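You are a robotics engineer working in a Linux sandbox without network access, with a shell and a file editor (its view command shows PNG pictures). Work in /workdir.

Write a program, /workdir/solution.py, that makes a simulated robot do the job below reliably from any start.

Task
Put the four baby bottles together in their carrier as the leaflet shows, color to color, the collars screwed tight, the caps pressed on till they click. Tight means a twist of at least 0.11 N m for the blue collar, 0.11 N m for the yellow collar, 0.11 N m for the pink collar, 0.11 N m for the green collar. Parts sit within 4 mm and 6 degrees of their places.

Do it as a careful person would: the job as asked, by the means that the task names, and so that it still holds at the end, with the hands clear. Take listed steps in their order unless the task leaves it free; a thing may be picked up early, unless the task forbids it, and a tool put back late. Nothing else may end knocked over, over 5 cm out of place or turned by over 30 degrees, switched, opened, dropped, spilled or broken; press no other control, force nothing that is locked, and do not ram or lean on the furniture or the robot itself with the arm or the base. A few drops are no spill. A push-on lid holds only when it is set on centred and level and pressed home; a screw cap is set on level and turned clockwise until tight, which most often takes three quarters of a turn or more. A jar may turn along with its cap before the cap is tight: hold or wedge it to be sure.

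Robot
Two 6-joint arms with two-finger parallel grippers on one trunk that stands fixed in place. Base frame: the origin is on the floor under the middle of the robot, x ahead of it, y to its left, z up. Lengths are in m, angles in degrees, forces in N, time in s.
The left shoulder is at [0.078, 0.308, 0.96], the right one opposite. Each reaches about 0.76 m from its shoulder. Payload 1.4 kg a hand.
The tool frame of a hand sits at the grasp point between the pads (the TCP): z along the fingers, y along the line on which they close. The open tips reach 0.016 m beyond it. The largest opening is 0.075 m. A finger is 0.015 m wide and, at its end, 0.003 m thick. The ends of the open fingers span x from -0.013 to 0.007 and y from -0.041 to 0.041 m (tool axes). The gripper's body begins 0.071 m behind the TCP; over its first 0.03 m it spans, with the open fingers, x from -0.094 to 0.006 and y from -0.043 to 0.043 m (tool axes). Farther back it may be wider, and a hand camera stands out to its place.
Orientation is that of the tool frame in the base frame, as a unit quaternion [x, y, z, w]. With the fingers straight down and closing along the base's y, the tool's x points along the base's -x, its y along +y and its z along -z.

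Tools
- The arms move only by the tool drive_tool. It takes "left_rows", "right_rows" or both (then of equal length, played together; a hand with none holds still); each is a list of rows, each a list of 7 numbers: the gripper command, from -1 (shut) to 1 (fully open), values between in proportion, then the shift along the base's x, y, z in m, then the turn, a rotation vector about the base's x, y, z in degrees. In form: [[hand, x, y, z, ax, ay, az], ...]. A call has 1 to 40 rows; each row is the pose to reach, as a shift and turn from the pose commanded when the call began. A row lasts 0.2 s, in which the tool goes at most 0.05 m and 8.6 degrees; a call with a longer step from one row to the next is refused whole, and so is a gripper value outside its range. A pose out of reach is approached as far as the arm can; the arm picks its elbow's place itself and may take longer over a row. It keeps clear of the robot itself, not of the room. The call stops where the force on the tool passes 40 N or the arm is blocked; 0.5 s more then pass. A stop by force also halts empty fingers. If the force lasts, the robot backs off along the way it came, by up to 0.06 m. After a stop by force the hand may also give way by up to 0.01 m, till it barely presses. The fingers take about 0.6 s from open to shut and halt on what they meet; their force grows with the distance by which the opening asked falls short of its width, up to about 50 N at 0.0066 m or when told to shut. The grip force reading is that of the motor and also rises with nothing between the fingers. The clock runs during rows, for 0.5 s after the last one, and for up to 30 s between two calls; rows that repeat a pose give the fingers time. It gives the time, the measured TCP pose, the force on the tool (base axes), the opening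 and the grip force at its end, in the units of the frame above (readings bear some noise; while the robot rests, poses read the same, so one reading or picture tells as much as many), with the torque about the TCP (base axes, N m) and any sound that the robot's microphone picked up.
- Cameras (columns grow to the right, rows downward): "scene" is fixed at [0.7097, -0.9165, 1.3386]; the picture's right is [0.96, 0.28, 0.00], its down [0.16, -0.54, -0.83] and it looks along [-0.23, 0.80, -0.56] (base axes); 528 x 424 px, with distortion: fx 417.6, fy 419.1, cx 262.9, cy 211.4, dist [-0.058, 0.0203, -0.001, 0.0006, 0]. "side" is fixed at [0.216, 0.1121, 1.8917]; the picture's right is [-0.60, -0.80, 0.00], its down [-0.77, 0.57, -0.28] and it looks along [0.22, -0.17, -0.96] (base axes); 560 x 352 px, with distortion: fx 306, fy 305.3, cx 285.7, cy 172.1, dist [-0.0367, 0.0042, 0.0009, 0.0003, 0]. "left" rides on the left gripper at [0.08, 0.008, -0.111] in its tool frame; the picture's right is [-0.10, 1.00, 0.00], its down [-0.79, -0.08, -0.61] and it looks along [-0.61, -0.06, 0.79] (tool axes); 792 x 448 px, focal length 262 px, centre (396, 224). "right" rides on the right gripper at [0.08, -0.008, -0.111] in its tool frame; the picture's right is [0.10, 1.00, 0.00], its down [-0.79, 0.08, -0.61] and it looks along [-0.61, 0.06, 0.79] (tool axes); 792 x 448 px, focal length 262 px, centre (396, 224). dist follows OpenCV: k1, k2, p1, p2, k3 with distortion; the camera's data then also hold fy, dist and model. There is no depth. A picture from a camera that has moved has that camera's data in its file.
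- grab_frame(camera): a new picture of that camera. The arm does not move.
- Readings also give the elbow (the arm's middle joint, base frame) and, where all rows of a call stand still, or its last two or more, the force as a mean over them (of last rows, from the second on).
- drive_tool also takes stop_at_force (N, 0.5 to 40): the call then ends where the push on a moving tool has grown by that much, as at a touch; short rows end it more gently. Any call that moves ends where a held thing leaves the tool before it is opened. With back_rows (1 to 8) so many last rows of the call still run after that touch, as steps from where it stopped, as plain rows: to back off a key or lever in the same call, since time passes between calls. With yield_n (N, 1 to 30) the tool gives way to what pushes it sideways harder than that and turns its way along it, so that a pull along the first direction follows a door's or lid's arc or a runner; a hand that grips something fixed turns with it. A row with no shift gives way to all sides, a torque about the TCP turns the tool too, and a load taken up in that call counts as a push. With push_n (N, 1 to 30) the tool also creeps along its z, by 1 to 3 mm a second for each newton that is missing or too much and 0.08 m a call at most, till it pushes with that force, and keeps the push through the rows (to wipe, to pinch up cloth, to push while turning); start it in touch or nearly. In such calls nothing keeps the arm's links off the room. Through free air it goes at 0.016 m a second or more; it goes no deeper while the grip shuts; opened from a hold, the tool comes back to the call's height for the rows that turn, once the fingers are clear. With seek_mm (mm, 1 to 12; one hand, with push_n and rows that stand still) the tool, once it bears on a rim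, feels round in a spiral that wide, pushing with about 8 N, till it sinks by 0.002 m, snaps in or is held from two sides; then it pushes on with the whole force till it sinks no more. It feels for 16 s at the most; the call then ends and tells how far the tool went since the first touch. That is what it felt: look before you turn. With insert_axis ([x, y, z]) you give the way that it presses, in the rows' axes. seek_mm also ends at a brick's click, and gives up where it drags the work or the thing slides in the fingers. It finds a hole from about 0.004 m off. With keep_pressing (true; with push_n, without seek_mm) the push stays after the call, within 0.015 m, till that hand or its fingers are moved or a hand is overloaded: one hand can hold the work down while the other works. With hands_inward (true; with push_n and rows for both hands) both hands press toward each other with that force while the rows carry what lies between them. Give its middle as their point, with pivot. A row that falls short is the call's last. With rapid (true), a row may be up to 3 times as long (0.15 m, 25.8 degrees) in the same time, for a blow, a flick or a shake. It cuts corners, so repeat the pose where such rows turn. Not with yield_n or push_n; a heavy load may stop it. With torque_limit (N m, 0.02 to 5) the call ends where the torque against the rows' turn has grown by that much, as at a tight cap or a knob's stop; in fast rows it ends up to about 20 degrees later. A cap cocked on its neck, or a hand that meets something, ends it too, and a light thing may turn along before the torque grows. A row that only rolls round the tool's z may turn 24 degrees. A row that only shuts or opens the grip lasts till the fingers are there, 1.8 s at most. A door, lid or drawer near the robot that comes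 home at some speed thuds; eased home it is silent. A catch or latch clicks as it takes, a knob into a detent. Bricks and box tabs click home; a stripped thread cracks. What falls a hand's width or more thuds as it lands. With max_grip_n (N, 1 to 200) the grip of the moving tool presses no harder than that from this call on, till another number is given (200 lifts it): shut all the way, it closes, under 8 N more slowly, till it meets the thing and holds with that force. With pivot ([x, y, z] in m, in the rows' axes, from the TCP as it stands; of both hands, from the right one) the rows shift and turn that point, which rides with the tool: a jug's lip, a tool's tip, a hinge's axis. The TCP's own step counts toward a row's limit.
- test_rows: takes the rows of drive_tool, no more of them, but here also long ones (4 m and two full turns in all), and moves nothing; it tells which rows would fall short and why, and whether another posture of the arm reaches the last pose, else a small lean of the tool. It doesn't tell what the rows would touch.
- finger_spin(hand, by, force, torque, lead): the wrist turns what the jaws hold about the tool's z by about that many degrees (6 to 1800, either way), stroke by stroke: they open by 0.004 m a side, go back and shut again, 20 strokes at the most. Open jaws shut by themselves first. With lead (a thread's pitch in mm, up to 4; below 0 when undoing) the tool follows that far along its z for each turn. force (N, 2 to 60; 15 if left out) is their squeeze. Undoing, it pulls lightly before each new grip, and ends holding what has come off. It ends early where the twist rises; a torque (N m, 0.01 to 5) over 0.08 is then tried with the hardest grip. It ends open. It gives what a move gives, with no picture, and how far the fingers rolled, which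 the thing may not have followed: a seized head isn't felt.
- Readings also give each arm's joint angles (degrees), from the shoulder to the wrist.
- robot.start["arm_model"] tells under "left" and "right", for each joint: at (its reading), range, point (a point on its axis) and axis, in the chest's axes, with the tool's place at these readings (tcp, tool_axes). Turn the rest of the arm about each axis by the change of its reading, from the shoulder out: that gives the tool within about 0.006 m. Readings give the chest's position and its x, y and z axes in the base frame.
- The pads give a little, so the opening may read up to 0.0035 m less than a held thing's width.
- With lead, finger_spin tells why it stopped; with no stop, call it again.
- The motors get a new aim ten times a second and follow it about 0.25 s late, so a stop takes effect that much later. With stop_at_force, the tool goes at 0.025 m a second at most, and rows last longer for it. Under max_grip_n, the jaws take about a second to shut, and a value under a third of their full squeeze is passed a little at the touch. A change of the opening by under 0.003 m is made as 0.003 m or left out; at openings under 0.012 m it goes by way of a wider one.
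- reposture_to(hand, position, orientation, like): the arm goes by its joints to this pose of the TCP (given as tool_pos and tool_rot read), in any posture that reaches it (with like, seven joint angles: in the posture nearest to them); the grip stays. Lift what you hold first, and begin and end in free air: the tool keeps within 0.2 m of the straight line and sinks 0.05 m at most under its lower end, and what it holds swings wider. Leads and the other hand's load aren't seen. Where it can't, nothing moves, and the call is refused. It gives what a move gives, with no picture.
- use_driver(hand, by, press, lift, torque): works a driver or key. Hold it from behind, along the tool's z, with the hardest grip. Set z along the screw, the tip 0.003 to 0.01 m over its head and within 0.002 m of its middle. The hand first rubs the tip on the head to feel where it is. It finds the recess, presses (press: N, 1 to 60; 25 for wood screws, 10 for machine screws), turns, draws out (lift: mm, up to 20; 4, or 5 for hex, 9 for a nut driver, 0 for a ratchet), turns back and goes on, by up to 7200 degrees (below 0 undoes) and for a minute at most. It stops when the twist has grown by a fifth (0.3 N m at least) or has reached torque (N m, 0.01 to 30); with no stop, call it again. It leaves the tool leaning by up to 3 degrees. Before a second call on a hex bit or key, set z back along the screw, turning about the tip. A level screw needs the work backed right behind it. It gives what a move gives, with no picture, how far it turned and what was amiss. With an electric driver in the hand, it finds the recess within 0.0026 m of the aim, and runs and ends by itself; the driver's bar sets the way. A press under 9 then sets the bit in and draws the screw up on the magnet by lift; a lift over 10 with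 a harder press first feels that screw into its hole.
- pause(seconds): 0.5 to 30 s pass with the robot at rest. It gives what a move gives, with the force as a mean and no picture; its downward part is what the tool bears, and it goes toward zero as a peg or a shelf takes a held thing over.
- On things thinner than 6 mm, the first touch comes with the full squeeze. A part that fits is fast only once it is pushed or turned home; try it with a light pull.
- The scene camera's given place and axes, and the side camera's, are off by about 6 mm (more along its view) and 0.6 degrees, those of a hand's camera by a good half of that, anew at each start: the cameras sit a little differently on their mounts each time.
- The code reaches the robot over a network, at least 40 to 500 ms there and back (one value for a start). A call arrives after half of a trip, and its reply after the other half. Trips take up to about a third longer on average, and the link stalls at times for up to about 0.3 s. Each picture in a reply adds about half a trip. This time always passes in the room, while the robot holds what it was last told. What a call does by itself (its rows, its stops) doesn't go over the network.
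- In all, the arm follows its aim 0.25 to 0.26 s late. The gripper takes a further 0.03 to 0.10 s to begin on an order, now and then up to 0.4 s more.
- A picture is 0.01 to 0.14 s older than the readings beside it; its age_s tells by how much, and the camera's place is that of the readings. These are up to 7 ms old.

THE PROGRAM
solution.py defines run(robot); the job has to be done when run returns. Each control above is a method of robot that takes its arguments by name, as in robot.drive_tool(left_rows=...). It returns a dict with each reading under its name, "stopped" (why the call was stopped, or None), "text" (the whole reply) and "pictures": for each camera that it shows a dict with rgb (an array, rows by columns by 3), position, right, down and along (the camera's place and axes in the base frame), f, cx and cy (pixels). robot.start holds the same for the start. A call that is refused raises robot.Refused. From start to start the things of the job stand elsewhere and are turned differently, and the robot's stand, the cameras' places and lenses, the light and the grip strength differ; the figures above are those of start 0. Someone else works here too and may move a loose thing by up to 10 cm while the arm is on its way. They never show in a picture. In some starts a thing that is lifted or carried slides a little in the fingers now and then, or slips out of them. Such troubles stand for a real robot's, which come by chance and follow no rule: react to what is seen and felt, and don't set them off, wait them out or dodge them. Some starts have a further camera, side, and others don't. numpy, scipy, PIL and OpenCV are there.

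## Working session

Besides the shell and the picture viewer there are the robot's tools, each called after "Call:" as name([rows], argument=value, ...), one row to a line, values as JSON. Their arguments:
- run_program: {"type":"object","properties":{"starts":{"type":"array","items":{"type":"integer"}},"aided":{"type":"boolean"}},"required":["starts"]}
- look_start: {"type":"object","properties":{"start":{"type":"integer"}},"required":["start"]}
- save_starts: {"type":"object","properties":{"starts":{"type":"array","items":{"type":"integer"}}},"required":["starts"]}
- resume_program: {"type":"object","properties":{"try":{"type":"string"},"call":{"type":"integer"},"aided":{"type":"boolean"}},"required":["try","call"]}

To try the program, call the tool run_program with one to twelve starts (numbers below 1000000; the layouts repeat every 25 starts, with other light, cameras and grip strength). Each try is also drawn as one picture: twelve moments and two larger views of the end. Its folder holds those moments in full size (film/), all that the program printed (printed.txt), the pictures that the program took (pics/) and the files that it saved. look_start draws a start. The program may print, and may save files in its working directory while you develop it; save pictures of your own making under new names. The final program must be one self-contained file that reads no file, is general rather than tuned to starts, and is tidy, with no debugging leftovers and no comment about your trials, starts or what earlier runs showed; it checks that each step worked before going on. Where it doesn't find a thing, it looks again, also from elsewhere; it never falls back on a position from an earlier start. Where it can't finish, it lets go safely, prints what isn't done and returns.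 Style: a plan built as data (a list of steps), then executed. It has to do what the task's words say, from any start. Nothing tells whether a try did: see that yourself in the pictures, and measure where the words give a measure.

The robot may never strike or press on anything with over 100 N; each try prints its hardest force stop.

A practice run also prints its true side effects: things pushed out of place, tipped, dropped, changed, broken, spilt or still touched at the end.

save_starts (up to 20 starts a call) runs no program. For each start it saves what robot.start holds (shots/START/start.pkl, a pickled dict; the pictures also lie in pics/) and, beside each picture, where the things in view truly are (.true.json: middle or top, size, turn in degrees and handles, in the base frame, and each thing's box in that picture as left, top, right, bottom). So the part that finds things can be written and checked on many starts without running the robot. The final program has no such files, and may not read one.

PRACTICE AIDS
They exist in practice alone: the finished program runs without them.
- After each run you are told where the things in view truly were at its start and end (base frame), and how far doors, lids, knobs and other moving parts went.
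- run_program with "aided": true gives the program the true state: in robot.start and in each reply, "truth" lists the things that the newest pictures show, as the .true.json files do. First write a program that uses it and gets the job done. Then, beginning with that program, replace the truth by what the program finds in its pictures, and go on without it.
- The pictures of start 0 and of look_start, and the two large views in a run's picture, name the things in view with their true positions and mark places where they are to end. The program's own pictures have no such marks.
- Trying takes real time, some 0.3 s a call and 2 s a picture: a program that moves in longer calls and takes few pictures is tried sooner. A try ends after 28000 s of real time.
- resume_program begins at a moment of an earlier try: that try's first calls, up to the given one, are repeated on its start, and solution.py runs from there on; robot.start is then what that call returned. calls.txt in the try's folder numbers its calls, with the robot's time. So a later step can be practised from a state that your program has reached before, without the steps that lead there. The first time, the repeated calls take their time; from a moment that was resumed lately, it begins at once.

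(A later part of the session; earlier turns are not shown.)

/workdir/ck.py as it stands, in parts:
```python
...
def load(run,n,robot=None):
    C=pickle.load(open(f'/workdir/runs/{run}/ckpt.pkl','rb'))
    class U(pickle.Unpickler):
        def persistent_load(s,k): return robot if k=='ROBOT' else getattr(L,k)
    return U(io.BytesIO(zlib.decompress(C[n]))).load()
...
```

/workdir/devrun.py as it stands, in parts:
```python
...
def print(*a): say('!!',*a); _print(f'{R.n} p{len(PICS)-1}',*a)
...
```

Call:
run_program(starts=[312,313,314,315,316,317,318,319,320,321,322,323])

```text
start 312: the program ran to its end; ended at 1512 s after 808 calls; force stops 0; side effects: none; picture: runs/038_start312/film.png
truly, at the start (base frame, m): bottle carrier middle [0.44, 0.1, 0.758], turned -90.0 degrees; blue baby bottle middle [0.349, 0.506, 0.808], turned -141.0 degrees; vent tube middle [0.489, 0.312, 0.756], turned -36.0 degrees; bottle nipple middle [0.319, -0.116, 0.77], turned -55.0 degrees; yellow baby bottle middle [0.665, 0.427, 0.767], turned 89.0 degrees; vent tube middle [0.392, 0.299, 0.757], turned -123.0 degrees; bottle nipple middle [0.385, -0.142, 0.77], turned 93.0 degrees; pink baby bottle middle [0.46, 0.497, 0.808], turned -80.0 degrees; vent tube middle [0.445, 0.423, 0.761], turned 47.0 degrees; bottle nipple middle [0.465, -0.139, 0.77], turned 93.0 degrees; green baby bottle middle [0.375, 0.415, 0.808], turned -65.0 degrees; vent tube middle [0.281, 0.437, 0.761], turned -19.0 degrees; bottle nipple middle [0.531, 0.023, 0.761], turned 164.0 degrees; blue collar middle [0.469, -0.22, 0.758], turned 93.0 degrees; blue bottle cap middle [0.415, -0.294, 0.774], turned -81.0 degrees; yellow collar middle [0.309, -0.227, 0.758],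 turned 93.0 degrees
truly, at the end (base frame, m): bottle carrier middle [0.35, 0.078, 0.758], turned -72.0 degrees; blue baby bottle middle [0.313, 0.195, 0.809], turned 11.0 degrees; vent tube middle [0.362, 0.04, 0.825], turned 12.0 degrees; bottle nipple middle [0.314, 0.196, 0.891], turned -163.0 degrees; yellow baby bottle middle [0.338, 0.117, 0.809], turned 169.0 degrees; vent tube middle [0.385, -0.038, 0.825], turned -166.0 degrees; bottle nipple middle [0.362, 0.04, 0.891], turned -13.0 degrees; pink baby bottle middle [0.361, 0.04, 0.809], turned 98.0 degrees; vent tube middle [0.314, 0.196, 0.825], turned -101.0 degrees; bottle nipple middle [0.34, 0.118, 0.891], turned -9.0 degrees; green baby bottle middle [0.386, -0.039, 0.809], turned 89.0 degrees; vent tube middle [0.339, 0.118, 0.825], turned 3.0 degrees; bottle nipple middle [0.386, -0.038, 0.891], turned 30.0 degrees; blue collar middle [0.313, 0.195, 0.867], turned 35.0 degrees; blue bottle cap middle [0.313, 0.195, 0.895], turned -19.0 degrees; yellow collar middle [0.338, 0.117, 0.867], turned -36.0 degrees
Could not put the yellow cap: the yellow cap is not where it was.
All four bottles are put together.

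start 313: the program ran to its end; ended at 1720 s after 868 calls; force stops 0; side effects: none; picture: runs/038_start313/film.png
truly, at the start (base frame, m): bottle carrier middle [0.489, 0.05, 0.758], turned 88.0 degrees; blue baby bottle middle [0.273, 0.472, 0.808], turned 113.0 degrees; vent tube middle [0.565, 0.259, 0.755], turned 160.0 degrees; bottle nipple middle [0.252, -0.414, 0.761], turned -83.0 degrees; yellow baby bottle middle [0.567, 0.36, 0.808], turned 43.0 degrees; vent tube middle [0.365, 0.301, 0.761], turned 118.0 degrees; bottle nipple middle [0.395, -0.182, 0.77], turned 55.0 degrees; pink baby bottle middle [0.386, 0.385, 0.808], turned 42.0 degrees; vent tube middle [0.244, 0.368, 0.757], turned 124.0 degrees; bottle nipple middle [0.31, -0.163, 0.77], turned 95.0 degrees; green baby bottle middle [0.317, 0.575, 0.767], turned -177.0 degrees; vent tube middle [0.473, 0.297, 0.76], turned 179.0 degrees; bottle nipple middle [0.513, -0.155, 0.77], turned 45.0 degrees; blue collar middle [0.458, -0.41, 0.749], turned 89.0 degrees; blue bottle cap middle [0.352, -0.408, 0.77], turned -5.0 degrees; yellow collar middle [0.303, -0.243, 0.758], turned 152.0 degrees
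truly, at the end (base frame, m): bottle carrier middle [0.348, 0.054, 0.758], turned 107.0 degrees; blue baby bottle middle [0.383, -0.064, 0.809], turned -148.0 degrees; vent tube middle [0.312, 0.174, 0.825], turned 156.0 degrees; bottle nipple middle [0.312, 0.174, 0.891], turned -84.0 degrees; yellow baby bottle middle [0.358, 0.015, 0.809], turned -138.0 degrees; vent tube middle [0.383, -0.064, 0.825], turned -94.0 degrees; bottle nipple middle [0.337, 0.093, 0.891], turned 67.0 degrees; pink baby bottle middle [0.336, 0.094, 0.809], turned -168.0 degrees; vent tube middle [0.358, 0.014, 0.825], turned -120.0 degrees; bottle nipple middle [0.383, -0.064, 0.891], turned -37.0 degrees; green baby bottle middle [0.311, 0.173, 0.809], turned -54.0 degrees; vent tube middle [0.336, 0.093, 0.825], turned -80.0 degrees; bottle nipple middle [0.358, 0.014, 0.891], turned -59.0 degrees; blue collar middle [0.383, -0.064, 0.867], turned 23.0 degrees; blue bottle cap middle [0.383, -0.064, 0.895], turned 108.0 degrees; yellow collar middle [0.358, 0.015, 0.867], turned 54.0 degrees
Could not fetch the carrier: the carrier cannot be brought within reach.
Could not fetch the carrier: the carrier cannot be brought within reach.
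Could not fetch the carrier: the carrier cannot be brought within reach.
Could not put the blue tube: the teal tube is not where it was.
Could not put the yellow collar: the yellow collar is not where it was.
Could not put the pink cap: the fingers did not get hold of the pink cap.
All four bottles are put together.

start 314: the program ran to its end; ended at 1320 s after 711 calls; force stops 0; side effects: none; picture: runs/038_start314/film.png
truly, at the start (base frame, m): bottle carrier middle [0.363, -0.094, 0.758], turned 3.0 degrees; blue baby bottle middle [0.22, 0.317, 0.808], turned 58.0 degrees; vent tube middle [0.303, 0.113, 0.756], turned -27.0 degrees; bottle nipple middle [0.245, -0.333, 0.77], turned 90.0 degrees; yellow baby bottle middle [0.431, 0.207, 0.808], turned -131.0 degrees; vent tube middle [0.354, 0.114, 0.756], turned 6.0 degrees; bottle nipple middle [0.31, -0.345, 0.77], turned -123.0 degrees; pink baby bottle middle [0.381, 0.317, 0.808], turned -12.0 degrees; vent tube middle [0.215, 0.24, 0.756], turned -85.0 degrees; bottle nipple middle [0.379, -0.32, 0.77], turned -61.0 degrees; green baby bottle middle [0.298, 0.238, 0.808], turned -102.0 degrees; vent tube middle [0.488, 0.136, 0.806], turned 89.0 degrees; bottle nipple middle [0.46, -0.279, 0.766], turned 75.0 degrees; blue collar middle [0.405, -0.415, 0.758], turned 90.0 degrees; blue bottle cap middle [0.325, -0.497, 0.774], turned 90.0 degrees; yellow collar middle [0.2, -0.416, 0.757], turned -45.0 degrees
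truly, at the end (base frame, m): bottle carrier middle [0.365, -0.099, 0.758], turned -39.0 degrees; blue baby bottle middle [0.27, -0.022, 0.809], turned -105.0 degrees; vent tube middle [0.398, -0.124, 0.825], turned 12.0 degrees; bottle nipple middle [0.397, -0.124, 0.891], turned 43.0 degrees; yellow baby bottle middle [0.334, -0.074, 0.809], turned 58.0 degrees; vent tube middle [0.335, -0.074, 0.825], turned -164.0 degrees; bottle nipple middle [0.335, -0.074, 0.891], turned 149.0 degrees; pink baby bottle middle [0.397, -0.125, 0.809], turned 150.0 degrees; vent tube middle [0.461, -0.176, 0.825], turned 75.0 degrees; bottle nipple middle [0.271, -0.022, 0.891], turned -146.0 degrees; green baby bottle middle [0.46, -0.176, 0.809], turned 136.0 degrees; vent tube middle [0.271, -0.022, 0.825], turned -87.0 degrees; bottle nipple middle [0.461, -0.176, 0.891], turned -49.0 degrees; blue collar middle [0.27, -0.022, 0.867], turned 11.0 degrees; blue bottle cap middle [0.271, -0.023, 0.897], turned 169.0 degrees; yellow collar middle [0.334, -0.074, 0.867], turned 94.0 degrees
All four bottles are put together.

start 315: the program ran to its end; ended at 1698 s after 934 calls; force stops 0; side effects: none; picture: runs/038_start315/film.png
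truly, at the start (base frame, m): bottle carrier middle [0.401, 0.007, 0.758], turned -18.0 degrees; blue baby bottle middle [0.279, 0.411, 0.808], turned 25.0 degrees; vent tube middle [0.26, 0.294, 0.757], turned 114.0 degrees; bottle nipple middle [0.242, -0.179, 0.767], turned -153.0 degrees; yellow baby bottle middle [0.519, 0.335, 0.808], turned -93.0 degrees; vent tube middle [0.255, 0.155, 0.752], turned 45.0 degrees; bottle nipple middle [0.382, -0.156, 0.77], turned -22.0 degrees; pink baby bottle middle [0.432, 0.423, 0.808], turned 31.0 degrees; vent tube middle [0.45, 0.328, 0.761], turned -176.0 degrees; bottle nipple middle [0.539, -0.417, 0.761], turned 31.0 degrees; green baby bottle middle [0.359, 0.312, 0.808], turned -172.0 degrees; vent tube middle [0.37, 0.382, 0.761], turned -100.0 degrees; bottle nipple middle [0.583, -0.178, 0.767], turned 34.0 degrees; blue collar middle [0.45, -0.259, 0.758], turned 88.0 degrees; blue bottle cap middle [0.368, -0.339, 0.774], turned 88.0 degrees; yellow collar middle [0.291, -0.255, 0.758], turned 88.0 degrees
truly, at the end (base frame, m): bottle carrier middle [0.357, 0.038, 0.758], turned 53.0 degrees; blue baby bottle middle [0.283, -0.061, 0.809], turned -179.0 degrees; vent tube middle [0.284, -0.061, 0.825], turned -75.0 degrees; bottle nipple middle [0.432, 0.136, 0.891], turned -172.0 degrees; yellow baby bottle middle [0.333, 0.006, 0.809], turned 132.0 degrees; vent tube middle [0.432, 0.136, 0.825], turned 77.0 degrees; bottle nipple middle [0.284, -0.061, 0.891], turned -132.0 degrees; pink baby bottle middle [0.381, 0.071, 0.809], turned -129.0 degrees; vent tube middle [0.333, 0.006, 0.825], turned -77.0 degrees; bottle nipple middle [0.333, 0.006, 0.891], turned -38.0 degrees; green baby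 bottle middle [0.432, 0.137, 0.809], turned 37.0 degrees; vent tube middle [0.381, 0.07, 0.825], turned -53.0 degrees; bottle nipple middle [0.381, 0.07, 0.891], turned -73.0 degrees; blue collar middle [0.283, -0.061, 0.867], turned 55.0 degrees; blue bottle cap middle [0.283, -0.061, 0.895], turned 145.0 degrees; yellow collar middle [0.333, 0.006, 0.867], turned -70.0 degrees
Could not put the green nipple: the beige nipple does not show in the fingers as it should.
Could not put the green nipple: the fingers did not get hold of the beige nipple.
Could not put the green collar: the green collar is not where it was.
Could not put the blue cap: the fingers did not get hold of the blue cap.
All four bottles are put together.

start 316: the program ran to its end; ended at 1779 s after 842 calls; force stops 0; side effects: none; picture: runs/038_start316/film.png
truly, at the start (base frame, m): bottle carrier middle [0.401, 0.071, 0.758], turned 2.0 degrees; blue baby bottle middle [0.302, 0.534, 0.766], turned 178.0 degrees; vent tube middle [0.258, 0.302, 0.756], turned 30.0 degrees; bottle nipple middle [0.331, -0.251, 0.77], turned 81.0 degrees; yellow baby bottle middle [0.52, 0.315, 0.808], turned -95.0 degrees; vent tube middle [0.377, 0.24, 0.806], turned 90.0 degrees; bottle nipple middle [0.254, -0.234, 0.766], turned 93.0 degrees; pink baby bottle middle [0.46, 0.397, 0.808], turned -80.0 degrees; vent tube middle [0.435, 0.216, 0.756], turned -5.0 degrees; bottle nipple middle [0.466, -0.23, 0.77], turned 91.0 degrees; green baby bottle middle [0.402, 0.308, 0.808], turned -141.0 degrees; vent tube middle [0.514, 0.213, 0.761], turned 75.0 degrees; bottle nipple middle [0.564, -0.098, 0.761], turned 125.0 degrees; blue collar middle [0.474, -0.326, 0.758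], turned 3.0 degrees; blue bottle cap middle [0.407, -0.391, 0.774], turned 104.0 degrees; yellow collar middle [0.26, -0.334, 0.756], turned 145.0 degrees
truly, at the end (base frame, m): bottle carrier middle [0.332, 0.014, 0.758], turned -70.0 degrees; blue baby bottle middle [0.291, 0.129, 0.809], turned -158.0 degrees; vent tube middle [0.375, -0.101, 0.825], turned 99.0 degrees; bottle nipple middle [0.319, 0.054, 0.891], turned 5.0 degrees; yellow baby bottle middle [0.318, 0.053, 0.809], turned 110.0 degrees; vent tube middle [0.292, 0.13, 0.825], turned -78.0 degrees; bottle nipple middle [0.375, -0.101, 0.891], turned -93.0 degrees; pink baby bottle middle [0.347, -0.024, 0.809], turned 85.0 degrees; vent tube middle [0.348, -0.024, 0.825], turned -65.0 degrees; bottle nipple middle [0.292, 0.131, 0.891], turned 4.0 degrees; green baby bottle middle [0.375, -0.101, 0.809], turned 33.0 degrees; vent tube middle [0.319, 0.054, 0.825], turned -37.0 degrees; bottle nipple middle [0.348, -0.024, 0.891], turned 6.0 degrees; blue collar middle [0.291, 0.129, 0.867], turned -72.0 degrees; blue bottle cap middle [0.291, 0.129, 0.895], turned -149.0 degrees; yellow collar middle [0.318, 0.053, 0.867], turned 158.0 degrees
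Could not put the yellow tube: the teal tube does not show in the fingers as it should.
All four bottles are put together.

start 317: the program ran to its end; ended at 1609 s after 829 calls; force stops 0; side effects: none; picture: runs/038_start317/film.png
truly, at the start (base frame, m): bottle carrier middle [0.334, 0.089, 0.758], turned -155.0 degrees; blue baby bottle middle [0.244, 0.378, 0.808], turned 85.0 degrees; vent tube middle [0.411, 0.409, 0.761], turned -3.0 degrees; bottle nipple middle [0.31, -0.152, 0.77], turned -5.0 degrees; yellow baby bottle middle [0.477, 0.366, 0.808], turned -97.0 degrees; vent tube middle [0.375, 0.245, 0.756], turned -157.0 degrees; bottle nipple middle [0.324, -0.208, 0.77], turned 101.0 degrees; pink baby bottle middle [0.35, 0.463, 0.808], turned -87.0 degrees; vent tube middle [0.207, 0.302, 0.757], turned 122.0 degrees; bottle nipple middle [0.405, -0.183, 0.77], turned 90.0 degrees; green baby bottle middle [0.237, 0.457, 0.808], turned -9.0 degrees; vent tube middle [0.516, 0.271, 0.756], turned 115.0 degrees; bottle nipple middle [0.486, -0.074, 0.761], turned -91.0 degrees; blue collar middle [0.422, -0.296, 0.758], turned 50.0 degrees; blue bottle cap middle [0.325, -0.347, 0.774], turned 90.0 degrees; yellow collar middle [0.2, -0.249, 0.757], turned -1.0 degrees
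truly, at the end (base frame, m): bottle carrier middle [0.335, 0.048, 0.758], turned -72.0 degrees; blue baby bottle middle [0.298, 0.164, 0.809], turned -60.0 degrees; vent tube middle [0.323, 0.088, 0.825], turned -8.0 degrees; bottle nipple middle [0.299, 0.164, 0.891], turned -113.0 degrees; yellow baby bottle middle [0.323, 0.088, 0.809], turned 69.0 degrees; vent tube middle [0.299, 0.164, 0.825], turned -11.0 degrees; bottle nipple middle [0.372, -0.07, 0.891], turned -32.0 degrees; pink baby bottle middle [0.347, 0.01, 0.809], turned 58.0 degrees; vent tube middle [0.347, 0.01, 0.825], turned -93.0 degrees; bottle nipple middle [0.323, 0.087, 0.891], turned -7.0 degrees; green baby bottle middle [0.371, -0.07, 0.809], turned 150.0 degrees; vent tube middle [0.371, -0.07, 0.825], turned -34.0 degrees; bottle nipple middle [0.346, 0.009, 0.891], turned 145.0 degrees; blue collar middle [0.298, 0.164, 0.867], turned -8.0 degrees; blue bottle cap middle [0.298, 0.164, 0.895], turned -172.0 degrees; yellow collar middle [0.323, 0.088, 0.867], turned 43.0 degrees
Could not put the green tube: the teal tube is not where it was.
All four bottles are put together.

start 318: the simulator could not run this start; take another

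start 319: the program ran to its end; ended at 1613 s after 815 calls; force stops 0; side effects: none; picture: runs/038_start319/film.png
truly, at the start (base frame, m): bottle carrier middle [0.517, -0.098, 0.758], turned -95.0 degrees; blue baby bottle middle [0.381, 0.217, 0.808], turned -46.0 degrees; vent tube middle [0.383, 0.336, 0.756], turned -168.0 degrees; bottle nipple middle [0.352, -0.355, 0.77], turned 19.0 degrees; yellow baby bottle middle [0.642, 0.211, 0.808], turned 125.0 degrees; vent tube middle [0.476, 0.121, 0.761], turned -106.0 degrees; bottle nipple middle [0.421, -0.319, 0.77], turned 95.0 degrees; pink baby bottle middle [0.56, 0.297, 0.808], turned -80.0 degrees; vent tube middle [0.342, 0.09, 0.757], turned 158.0 degrees; bottle nipple middle [0.539, -0.329, 0.77], turned 91.0 degrees; green baby bottle middle [0.47, 0.424, 0.767], turned -179.0 degrees; vent tube middle [0.712, 0.093, 0.752], turned 25.0 degrees; bottle nipple middle [0.702, -0.352, 0.761], turned 89.0 degrees; blue collar middle [0.541, -0.411, 0.758], turned 91.0 degrees; blue bottle cap middle [0.463, -0.495, 0.774], turned 91.0 degrees; yellow collar middle [0.371, -0.43, 0.758], turned -17.0 degrees
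truly, at the end (base frame, m): bottle carrier middle [0.388, -0.092, 0.758], turned -101.0 degrees; blue baby bottle middle [0.411, 0.03, 0.809], turned 79.0 degrees; vent tube middle [0.411, 0.029, 0.825], turned -160.0 degrees; bottle nipple middle [0.379, -0.13, 0.891], turned -60.0 degrees; yellow baby bottle middle [0.397, -0.052, 0.809], turned -164.0 degrees; vent tube middle [0.379, -0.13, 0.825], turned 23.0 degrees; bottle nipple middle [0.398, -0.051, 0.891], turned -91.0 degrees; pink baby bottle middle [0.38, -0.131, 0.809], turned 108.0 degrees; vent tube middle [0.397, -0.051, 0.825], turned 169.0 degrees; bottle nipple middle [0.412, 0.029, 0.891], turned -64.0 degrees; green baby bottle middle [0.364, -0.212, 0.809], turned -37.0 degrees; vent tube middle [0.364, -0.212, 0.825], turned -7.0 degrees; bottle nipple middle [0.364, -0.211, 0.891], turned -13.0 degrees; blue collar middle [0.411, 0.03, 0.867], turned -57.0 degrees; blue bottle cap middle [0.411, 0.03, 0.895], turned 157.0 degrees; yellow collar middle [0.397, -0.052, 0.867], turned -125.0 degrees
Could not put the pink bottle: stopped in row 7 (left hand): the held thing left the tool; the commanded pose is now the measured one.
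Could not put the green tube: no grasp brings the tube to its seat.
Could not put the green tube: no grasp brings the tube to its seat.
Could not put the green tube: a straight move leaves the arm's reach.
All four bottles are put together.

start 320: the program ran to its end; ended at 1555 s after 829 calls; force stops 0; side effects: none; picture: runs/038_start320/film.png
truly, at the start (base frame, m): bottle carrier middle [0.351, 0.001, 0.758], turned -168.0 degrees; blue baby bottle middle [0.238, 0.349, 0.808], turned 35.0 degrees; vent tube middle [0.22, 0.233, 0.756], turned -104.0 degrees; bottle nipple middle [0.262, -0.185, 0.77], turned -93.0 degrees; yellow baby bottle middle [0.608, 0.334, 0.767], turned -85.0 degrees; vent tube middle [0.33, 0.26, 0.806], turned 93.0 degrees; bottle nipple middle [0.345, -0.155, 0.77], turned 115.0 degrees; pink baby bottle middle [0.405, 0.421, 0.808], turned -77.0 degrees; vent tube middle [0.322, 0.432, 0.758], turned -19.0 degrees; bottle nipple middle [0.384, -0.26, 0.77], turned -173.0 degrees; green baby bottle middle [0.416, 0.307, 0.808], turned 44.0 degrees; vent tube middle [0.212, 0.466, 0.757], turned 57.0 degrees; bottle nipple middle [0.452, -0.205, 0.77], turned -175.0 degrees; blue collar middle [0.452, -0.269, 0.758], turned -6.0 degrees; blue bottle cap middle [0.295, -0.405, 0.77], turned -33.0 degrees; yellow collar middle [0.245, -0.265, 0.758], turned 90.0 degrees
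truly, at the end (base frame, m): bottle carrier middle [0.357, 0.022, 0.758], turned -132.0 degrees; blue baby bottle middle [0.438, 0.114, 0.809], turned -109.0 degrees; vent tube middle [0.275, -0.068, 0.825], turned 118.0 degrees; bottle nipple middle [0.33, -0.007, 0.891], turned -129.0 degrees; yellow baby bottle middle [0.383, 0.054, 0.809], turned 92.0 degrees; vent tube middle [0.437, 0.115, 0.825], turned -49.0 degrees; bottle nipple middle [0.437, 0.116, 0.891], turned -5.0 degrees; pink baby bottle middle [0.329, -0.007, 0.809], turned 78.0 degrees; vent tube middle [0.33, -0.007, 0.825], turned -93.0 degrees; bottle nipple middle [0.383, 0.054, 0.891], turned 102.0 degrees; green baby bottle middle [0.275, -0.069, 0.809], turned -168.0 degrees; vent tube middle [0.384, 0.054, 0.825], turned -86.0 degrees; bottle nipple middle [0.275, -0.068, 0.891], turned 78.0 degrees; blue collar middle [0.438, 0.114, 0.867], turned -115.0 degrees; blue bottle cap middle [0.438, 0.114, 0.895], turned 85.0 degrees; yellow collar middle [0.383, 0.054, 0.867], turned 121.0 degrees
Could not put the yellow bottle: the yellow bottle is not where it was.
Could not put the green tube: no grasp brings the tube to its seat.
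Could not put the green tube: no grasp brings the tube to its seat.
All four bottles are put together.

start 321: the program ran to its end; ended at 1791 s after 796 calls; force stops 0; side effects: none; picture: runs/038_start321/film.png
truly, at the start (base frame, m): bottle carrier middle [0.483, 0.037, 0.758], turned -7.0 degrees; blue baby bottle middle [0.394, 0.332, 0.808], turned 114.0 degrees; vent tube middle [0.296, 0.183, 0.752], turned -76.0 degrees; bottle nipple middle [0.312, -0.189, 0.77], turned -94.0 degrees; yellow baby bottle middle [0.607, 0.366, 0.808], turned 8.0 degrees; vent tube middle [0.317, 0.37, 0.756], turned -47.0 degrees; bottle nipple middle [0.375, -0.189, 0.77], turned -31.0 degrees; pink baby bottle middle [0.478, 0.577, 0.767], turned -180.0 degrees; vent tube middle [0.388, 0.408, 0.761], turned -126.0 degrees; bottle nipple middle [0.463, -0.175, 0.77], turned -79.0 degrees; green baby bottle middle [0.51, 0.364, 0.808], turned 6.0 degrees; vent tube middle [0.534, 0.26, 0.756], turned 3.0 degrees; bottle nipple middle [0.62, -0.093, 0.761], turned 42.0 degrees; blue collar middle [0.494, -0.277, 0.758], turned 94.0 degrees; blue bottle cap middle [0.42, -0.365, 0.774], turned 94.0 degrees; yellow collar middle [0.334, -0.289, 0.758], turned 94.0 degrees
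truly, at the end (base frame, m): bottle carrier middle [0.37, 0.032, 0.758], turned 71.0 degrees; blue baby bottle middle [0.329, -0.084, 0.809], turned -64.0 degrees; vent tube middle [0.411, 0.149, 0.825], turned -59.0 degrees; bottle nipple middle [0.356, -0.005, 0.891], turned 106.0 degrees; yellow baby bottle middle [0.356, -0.006, 0.809], turned 149.0 degrees; vent tube middle [0.384, 0.071, 0.825], turned -132.0 degrees; bottle nipple middle [0.384, 0.071, 0.891], turned -180.0 degrees; pink baby bottle middle [0.384, 0.072, 0.809], turned -106.0 degrees; vent tube middle [0.329, -0.083, 0.825], turned -56.0 degrees; bottle nipple middle [0.329, -0.083, 0.891], turned 165.0 degrees; green baby bottle middle [0.412, 0.149, 0.809], turned -91.0 degrees; vent tube middle [0.356, -0.005, 0.825], turned -139.0 degrees; bottle nipple middle [0.412, 0.149, 0.891], turned -37.0 degrees; blue collar middle [0.329, -0.084, 0.867], turned 13.0 degrees; blue bottle cap middle [0.329, -0.084, 0.895], turned 143.0 degrees; yellow collar middle [0.356, -0.006, 0.867], turned -22.0 degrees
Could not put the yellow cap: the yellow cap is not where it was.
All four bottles are put together.

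start 322: the program ran to its end; ended at 1651 s after 866 calls; force stops 0; side effects: none; picture: runs/038_start322/film.png
truly, at the start (base frame, m): bottle carrier middle [0.467, -0.083, 0.758], turned 151.0 degrees; blue baby bottle middle [0.347, 0.376, 0.808], turned 78.0 degrees; vent tube middle [0.635, 0.168, 0.757], turned -84.0 degrees; bottle nipple middle [0.368, -0.308, 0.77], turned 90.0 degrees; yellow baby bottle middle [0.57, 0.266, 0.808], turned -96.0 degrees; vent tube middle [0.35, 0.261, 0.761], turned -57.0 degrees; bottle nipple middle [0.425, -0.283, 0.77], turned 90.0 degrees; pink baby bottle middle [0.479, 0.48, 0.767], turned 174.0 degrees; vent tube middle [0.471, 0.166, 0.756], turned 174.0 degrees; bottle nipple middle [0.527, -0.516, 0.761], turned -86.0 degrees; green baby bottle middle [0.449, 0.293, 0.808], turned 118.0 degrees; vent tube middle [0.578, 0.191, 0.806], turned 89.0 degrees; bottle nipple middle [0.637, -0.268, 0.766], turned 86.0 degrees; blue collar middle [0.505, -0.365, 0.758], turned 90.0 degrees; blue bottle cap middle [0.47, -0.446, 0.774], turned 112.0 degrees; yellow collar middle [0.345, -0.365, 0.758], turned 90.0 degrees
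truly, at the end (base frame, m): bottle carrier middle [0.315, -0.037, 0.758], turned 91.0 degrees; blue baby bottle middle [0.316, -0.16, 0.809], turned -135.0 degrees; vent tube middle [0.313, 0.088, 0.825], turned -18.0 degrees; bottle nipple middle [0.313, 0.088, 0.891], turned 32.0 degrees; yellow baby bottle middle [0.314, -0.077, 0.809], turned 69.0 degrees; vent tube middle [0.314, 0.005, 0.825], turned -152.0 degrees; bottle nipple middle [0.315, -0.076, 0.891], turned -9.0 degrees; pink baby bottle middle [0.314, 0.006, 0.809], turned -14.0 degrees; vent tube middle [0.314, -0.076, 0.825], turned 126.0 degrees; bottle nipple middle [0.315, 0.005, 0.891], turned -147.0 degrees; green baby bottle middle [0.313, 0.087, 0.809], turned -110.0 degrees; vent tube middle [0.316, -0.161, 0.825], turned -97.0 degrees; bottle nipple middle [0.316, -0.162, 0.891], turned -28.0 degrees; blue collar middle [0.316, -0.16, 0.867], turned 10.0 degrees; blue bottle cap middle [0.316, -0.16, 0.895], turned 163.0 degrees; yellow collar middle [0.314, -0.077, 0.867], turned 0.0 degrees
Could not put the pink tube: the teal tube is not where it was.
Could not put the pink tube: the teal tube lies a little differently.
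Could not put the blue nipple: the beige nipple is not where it was.
All four bottles are put together.

start 323: the program ran to its end; ended at 1864 s after 816 calls; force stops 1, the hardest at 40 N; side effects: none; picture: runs/038_start323/film.png
truly, at the start (base frame, m): bottle carrier middle [0.381, -0.016, 0.758], turned -139.0 degrees; blue baby bottle middle [0.22, 0.389, 0.808], turned -23.0 degrees; vent tube middle [0.539, 0.779, 0.752], turned -44.0 degrees; bottle nipple middle [0.293, -0.257, 0.77], turned -43.0 degrees; yellow baby bottle middle [0.599, 0.253, 0.766], turned 90.0 degrees; vent tube middle [0.314, 0.2, 0.806], turned 88.0 degrees; bottle nipple middle [0.351, -0.292, 0.77], turned -15.0 degrees; pink baby bottle middle [0.424, 0.492, 0.767], turned -13.0 degrees; vent tube middle [0.396, 0.238, 0.761], turned 97.0 degrees; bottle nipple middle [0.495, -0.513, 0.761], turned -99.0 degrees; green baby bottle middle [0.324, 0.377, 0.776], turned -102.0 degrees; vent tube middle [0.496, 0.177, 0.757], turned -73.0 degrees; bottle nipple middle [0.515, -0.223, 0.765], turned -83.0 degrees; blue collar middle [0.405, -0.359, 0.758], turned 88.0 degrees; blue bottle cap middle [0.322, -0.473, 0.774], turned -4.0 degrees; yellow collar middle [0.199, -0.348, 0.757], turned 63.0 degrees
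truly, at the end (base frame, m): bottle carrier middle [0.331, -0.034, 0.758], turned -115.0 degrees; blue baby bottle middle [0.384, 0.077, 0.809], turned 175.0 degrees; vent tube middle [0.279, -0.144, 0.825], turned -4.0 degrees; yellow baby bottle middle [0.349, 0.003, 0.809], turned 4.0 degrees; vent tube middle [0.385, 0.077, 0.825], turned -46.0 degrees; pink baby bottle middle [0.314, -0.07, 0.809], turned 12.0 degrees; vent tube middle [0.349, 0.003, 0.825], turned -65.0 degrees; bottle nipple middle [0.314, -0.071, 0.891], turned -144.0 degrees; green baby bottle middle [0.279, -0.144, 0.809], turned 109.0 degrees; vent tube middle [0.314, -0.07, 0.825], turned -31.0 degrees; bottle nipple middle [0.279, -0.144, 0.891], turned 96.0 degrees; blue collar middle [0.384, 0.077, 0.867], turned 36.0 degrees; blue bottle cap middle [0.384, 0.077, 0.895], turned 80.0 degrees; yellow collar middle [0.349, 0.003, 0.867], turned 83.0 degrees; yellow bottle cap middle [0.349, 0.003, 0.895], turned -10.0 degrees; pink collar middle [0.314, -0.07, 0.867], turned -132.0 degrees
Could not put the green tube: stopped in row 8 (left hand): the force on the tool passed its limit at 40 N (the readings are from after the stop); the commanded pose is now the measured one.
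All four bottles are put together.
```

```bash
cd /workdir; ls runs/038_start318 2>&1 | head; cat ends.py; python ends.py 038 tmp/e.png; grep -n -v "drive_tool$\|grab_frame$" runs/038_start323/calls.txt | head; cat runs/038_start323/printed.txt; ls runs/038_start323 runs/038_start323/pics | head -30
```

```text
ls: cannot access 'runs/038_start318': No such file or directory
"""ends.py NNN OUT : for each start, crops of the last three hand pictures around the four caps"""
import sys,glob,cv2,numpy as np,os,json
tiles=[]
for run in sorted(glob.glob(f'runs/{sys.argv[1]}_start*')):
    pics=sorted(glob.glob(run+'/pics/*.png'),key=lambda p:int(os.path.basename(p).split('_')[0]))[-3:]
    best=None
    for p in pics:
        im=cv2.imread(p); hsv=cv2.cvtColor(im,cv2.COLOR_BGR2HSV); h,s,v=hsv.transpose(2,0,1)
        pts=[]
        for lo,hi in ((100,118),(19,30),(160,176),(45,70)):
            m=np.uint8((h>=lo)&(h<=hi)&(s>(150 if lo==19 else 90))&(v>50)); n,l,st,c=cv2.connectedComponentsWithStats(cv2.morphologyEx(m,cv2.MORPH_OPEN,np.ones((7,7))))
            if n>1: k=1+st[1:,4].argmax(); pts.append((*c[k],st[k,4]))
        pts=np.array(pts); score=(len(pts),np.ptp(pts[:,0]))
        if best is None or score>best[0]: best=(score,im,pts[:,:2].mean(0))
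    _,im,c=best; x=int(np.clip(c[0]-170,0,im.shape[1]-340)); y=int(np.clip(c[1]-110,0,im.shape[0]-260))
    t=cv2.resize(im[y:y+260,x:x+340],None,fx=1.2,fy=1.2,interpolation=cv2.INTER_CUBIC); cv2.putText(t,run[-3:],(4,20),0,.7,(255,255,255),2); tiles.append(t)
while len(tiles)%4: tiles.append(np.zeros_like(tiles[0]))
cv2.imwrite(sys.argv[2],np.vstack([np.hstack(tiles[i:i+4]) for i in range(0,len(tiles),4)]))
227:227 524.6 s reposture_to
Could not put the green tube: stopped in row 8 (left hand): the force on the tool passed its limit at 40 N (the readings are from after the stop); the commanded pose is now the measured one.
All four bottles are put together.
runs/038_start323:
calls.txt
film
film.png
pics
printed.txt
solution.py

runs/038_start323/pics:
000_left.json
000_left.png
000_right.json
000_right.png
000_scene.json
000_scene.png
000_side.json
000_side.png
005_left.json
005_left.png
007_left.json
007_left.png
010_left.json
010_left.png
013_left.json
013_left.png
015_left.json
015_left.png
018_left.json
018_left.png
020_left.json
```

View /workdir/tmp/e.png

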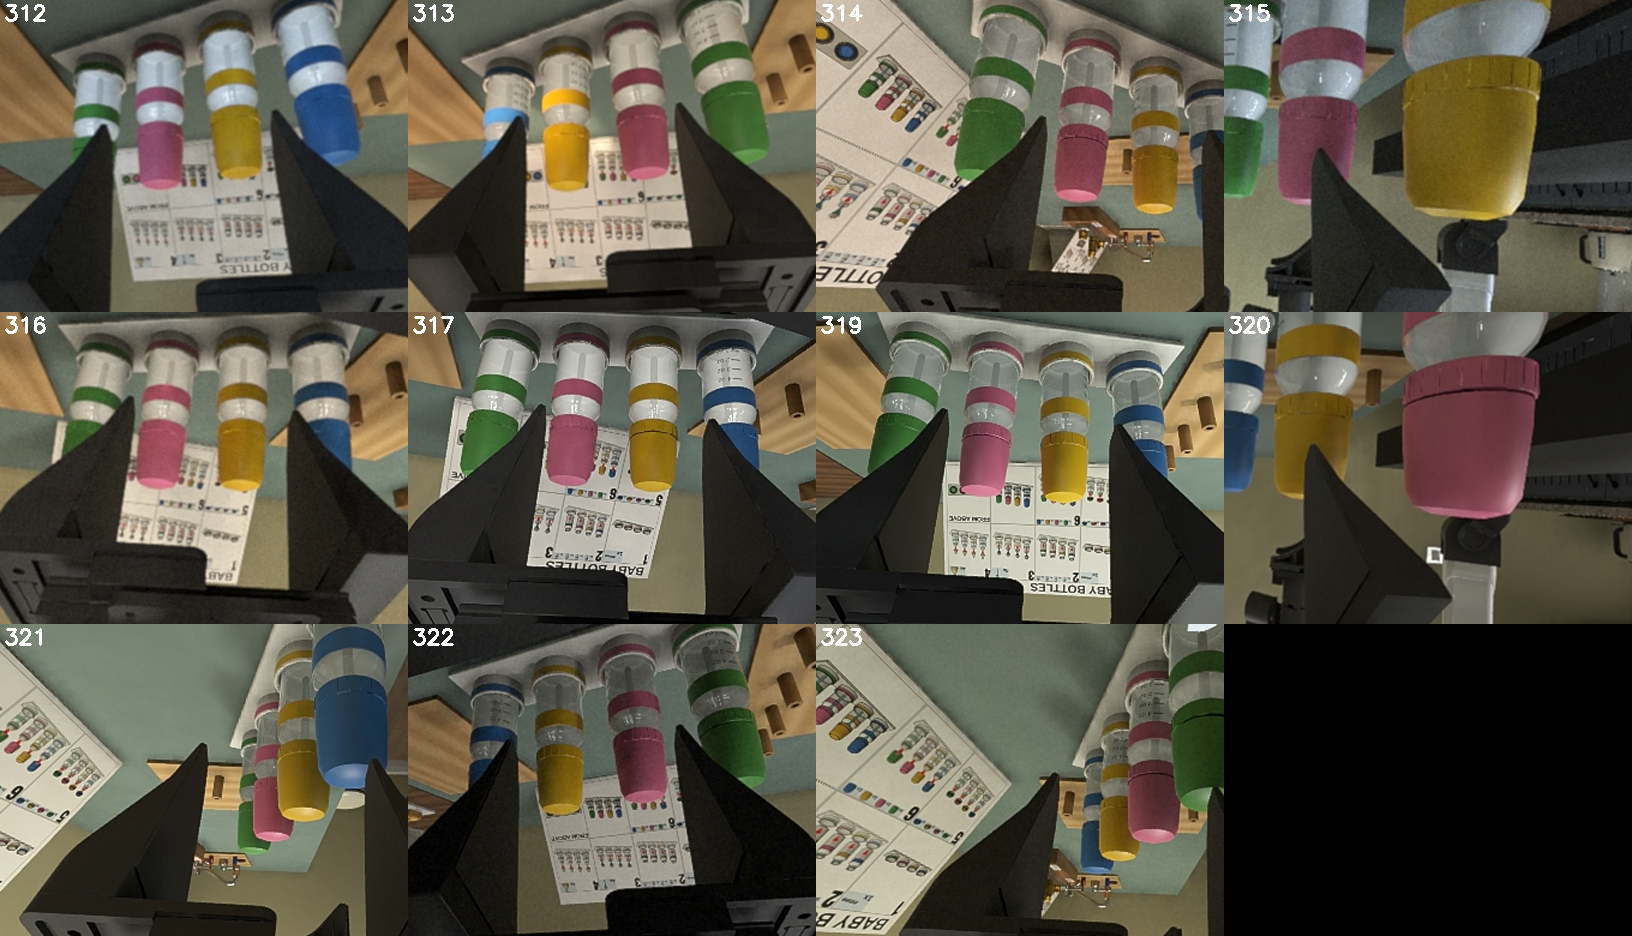

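```bash
cd /workdir; python - <<'EOF'
import glob,cv2,numpy as np,os
rows=[]
for s in (312,313,315,320):
    pics=sorted(glob.glob(f'runs/038_start{s}/pics/*.png'),key=lambda p:int(os.path.basename(p).split('_')[0]))[-3:]
    r=[]
    for p in pics:
        im=cv2.resize(cv2.imread(p),None,fx=.68,fy=.68,interpolation=cv2.INTER_AREA); cv2.putText(im,f'{s} {os.path.basename(p)}',(4,18),0,.5,(255,255,255),1); r.append(im)
    rows.append(np.hstack(r))
cv2.imwrite('tmp/e2.png',np.vstack(rows))
EOF
sed -n 205,232p runs/038_start323/calls.txt; ls runs/038_start323/pics | grep png | sort -n | sed -n 70,86p
```

```text
205 460.1 s drive_tool
206 460.6 s grab_frame
207 462.8 s drive_tool
208 465.0 s drive_tool
209 467.3 s drive_tool
210 469.5 s drive_tool
211 469.9 s grab_frame
212 477.4 s drive_tool
213 480.1 s drive_tool
214 480.6 s grab_frame
215 486.7 s drive_tool
216 487.1 s grab_frame
217 492.4 s drive_tool
218 494.5 s drive_tool
219 497.4 s drive_tool
220 501.4 s drive_tool
221 507.0 s drive_tool
222 508.8 s drive_tool
223 511.7 s drive_tool
224 512.2 s grab_frame
225 521.1 s drive_tool
226 523.5 s drive_tool
227 524.6 s reposture_to
228 528.0 s drive_tool
229 528.5 s grab_frame
230 530.9 s drive_tool
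231 531.3 s grab_frame
232 534.2 s drive_tool
218_left.png
220_left.png
227_left.png
229_left.png
231_left.png
238_left.png
240_left.png
242_left.png
248_left.png
251_left.png
253_left.png
262_left.png
268_left.png
270_left.png
272_left.png
274_left.png
276_left.png
```

View /workdir/tmp/e2.png

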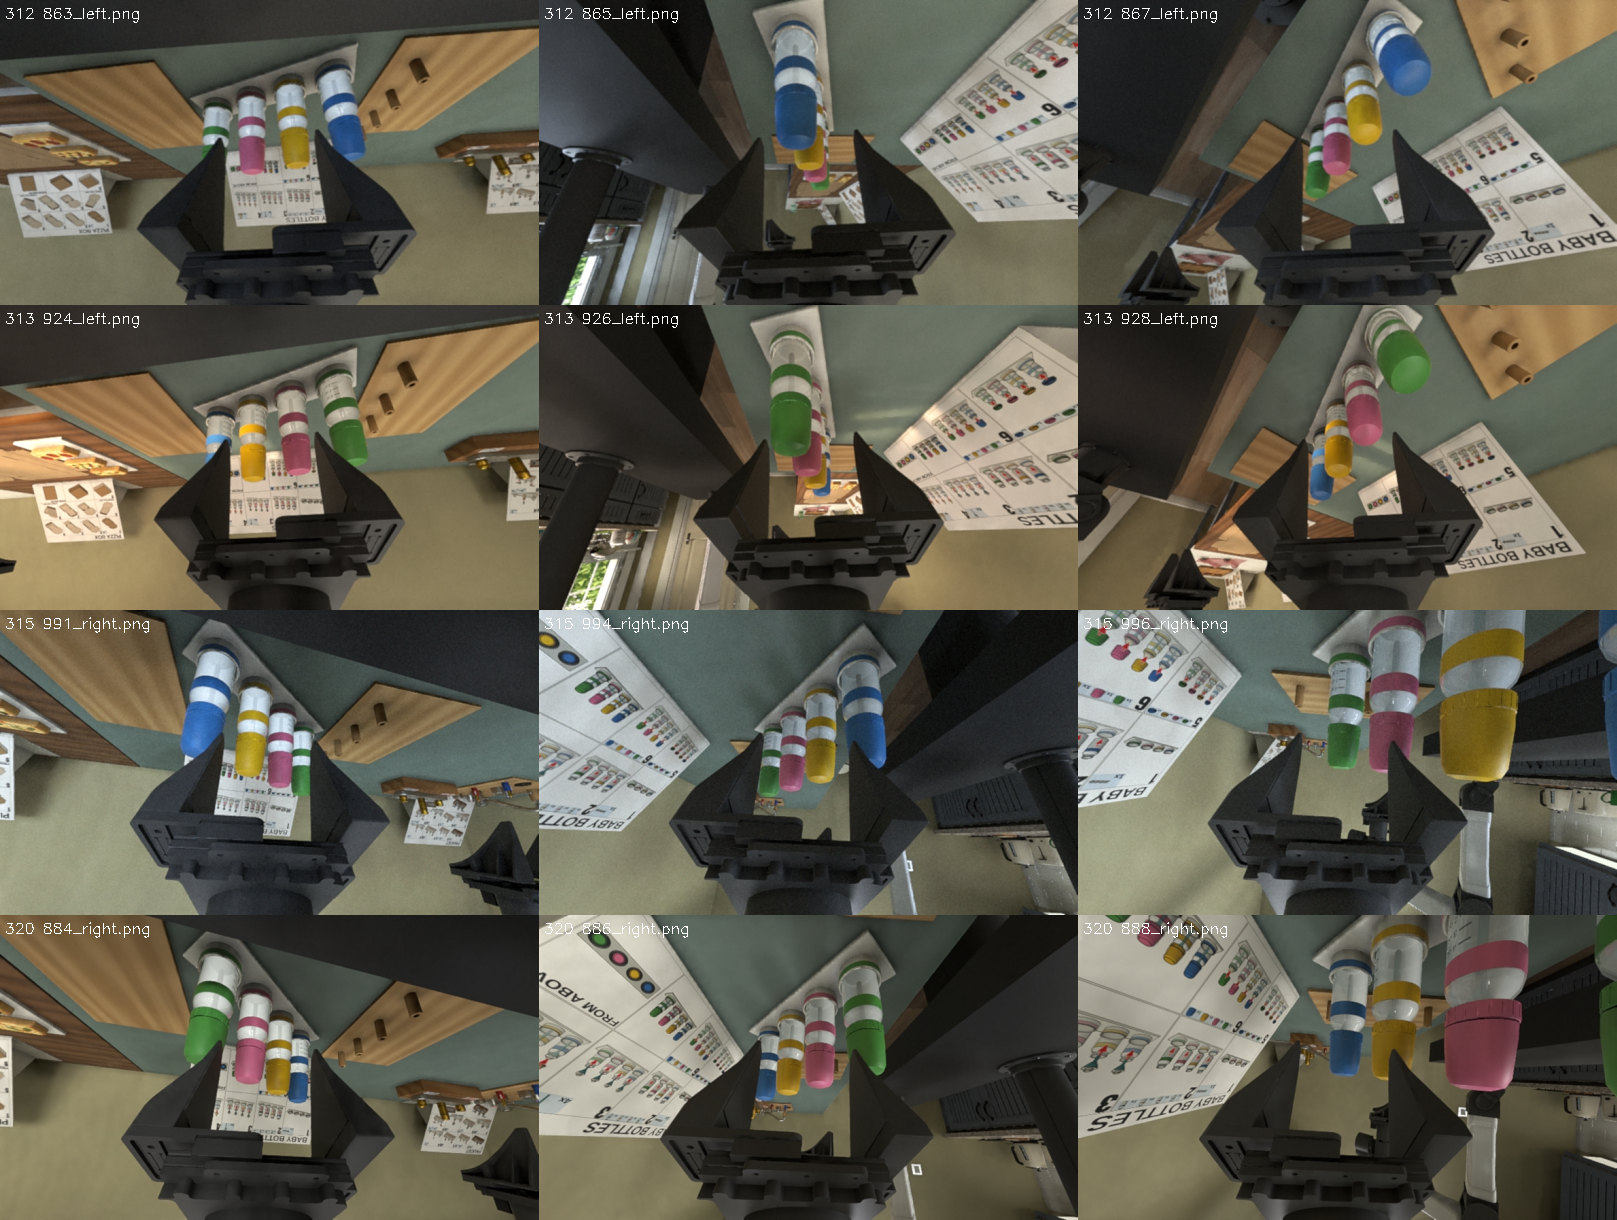

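```bash
cd /workdir; python - <<'EOF'
import glob,cv2,numpy as np,os,json
run='runs/038_start323'
pics=[p for p in sorted(glob.glob(run+'/pics/*.png'),key=lambda p:int(os.path.basename(p).split('_')[0])) if not os.path.basename(p).startswith('000')]
g=[int(l.split()[0]) for l in open(run+'/calls.txt') if 'grab_frame' in l]
print(len(pics),len(g))
r=[]
for c,p in zip(g,pics):
    if 203<=c<=231:
        j=json.load(open(p[:-3]+'json')); print(c,p,np.round(j['position'],3),np.round(j['along'],2),np.round(j['right'],2))
        im=cv2.imread(p); cv2.putText(im,f'call {c}',(4,22),0,.8,(255,255,255),2); r.append(im)
r=r[-8:]
while len(r)%2: r.append(0*r[0])
cv2.imwrite('tmp/e2.png',np.vstack([np.hstack(r[i:i+2]) for i in range(0,len(r),2)]))
EOF
grep -n "take teal\|lay teal\|CKPT put tube" runs/037_start223/detail.txt | cut -c1-170
```

```text
214 214
204 runs/038_start323/pics/240_left.png [0.264 0.105 1.069] [ 0.46 -0.6  -0.65] [ 0.79  0.61 -0.  ]
206 runs/038_start323/pics/242_left.png [0.303 0.134 0.863] [ 0.96  0.18 -0.19] [-0.21  0.97 -0.12]
211 runs/038_start323/pics/248_left.png [0.304 0.134 0.869] [ 0.96  0.18 -0.2 ] [-0.21  0.97 -0.13]
214 runs/038_start323/pics/251_left.png [ 0.309 -0.086  1.142] [-0.03  0.03 -1.  ] [ 0.16 -0.99 -0.04]
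216 runs/038_start323/pics/253_left.png [ 0.309 -0.086  1.058] [-0.05  0.02 -1.  ] [ 0.17 -0.98 -0.03]
224 runs/038_start323/pics/262_left.png [ 0.31  -0.088  1.143] [-0.03  0.04 -1.  ] [ 0.17 -0.98 -0.04]
229 runs/038_start323/pics/268_left.png [0.216 0.531 1.064] [ 0.6  -0.16 -0.78] [0.28 0.96 0.02]
231 runs/038_start323/pics/270_left.png [0.183 0.496 1.086] [ 0.63  0.1  -0.77] [-0.14  0.99  0.01]
89:167 t304 p60 CKPT put tube blue
90:167 t304 p60   take teal tube left cost0.1 w20 lean15 at[313.1 200.6 806. ] tilt0 lane[ 0.  0. 72.] open36
95:175 t317 p62   lay teal tube at[382.2  77.3 768.3]
104:185 t333 p65 CKPT put tube yellow
105:185 t333 p65   take teal tube left cost1.3 w20 lean68 at[395.7 238.6 760.7] tilt82 lane[ 0.  0. 40.] open36
110:193 t345 p67   lay teal tube at[348.1   2.8 767.9]
120:205 t368 p71 CKPT put tube pink
121:205 t368 p71   take teal tube right cost2.0 w20 lean-38 at[494.6 177.9 757.3] tilt78 lane[ 0.  0. 56.] open36
126:215 t388 p73   lay teal tube at[313.9 -73.1 767.1]
135:225 t412 p76 CKPT put tube green
136:225 t412 p76   take teal tube left cost7.3 w8 lean128 at[538.6 781.4 751.7] tilt82 lane[ 0.  0. 32.] open24
141:235 t436 p78   lay teal tube at[331.8 259.1 752.7]
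145:243 t449 p80   take teal tube left cost0.5 w20 lean45 at[357.6 306.3 760.7] tilt82 lane[ 0.  0. 40.] open36
150:251 t462 p82   lay teal tube at[ 280.3 -146.1  767.8]
```

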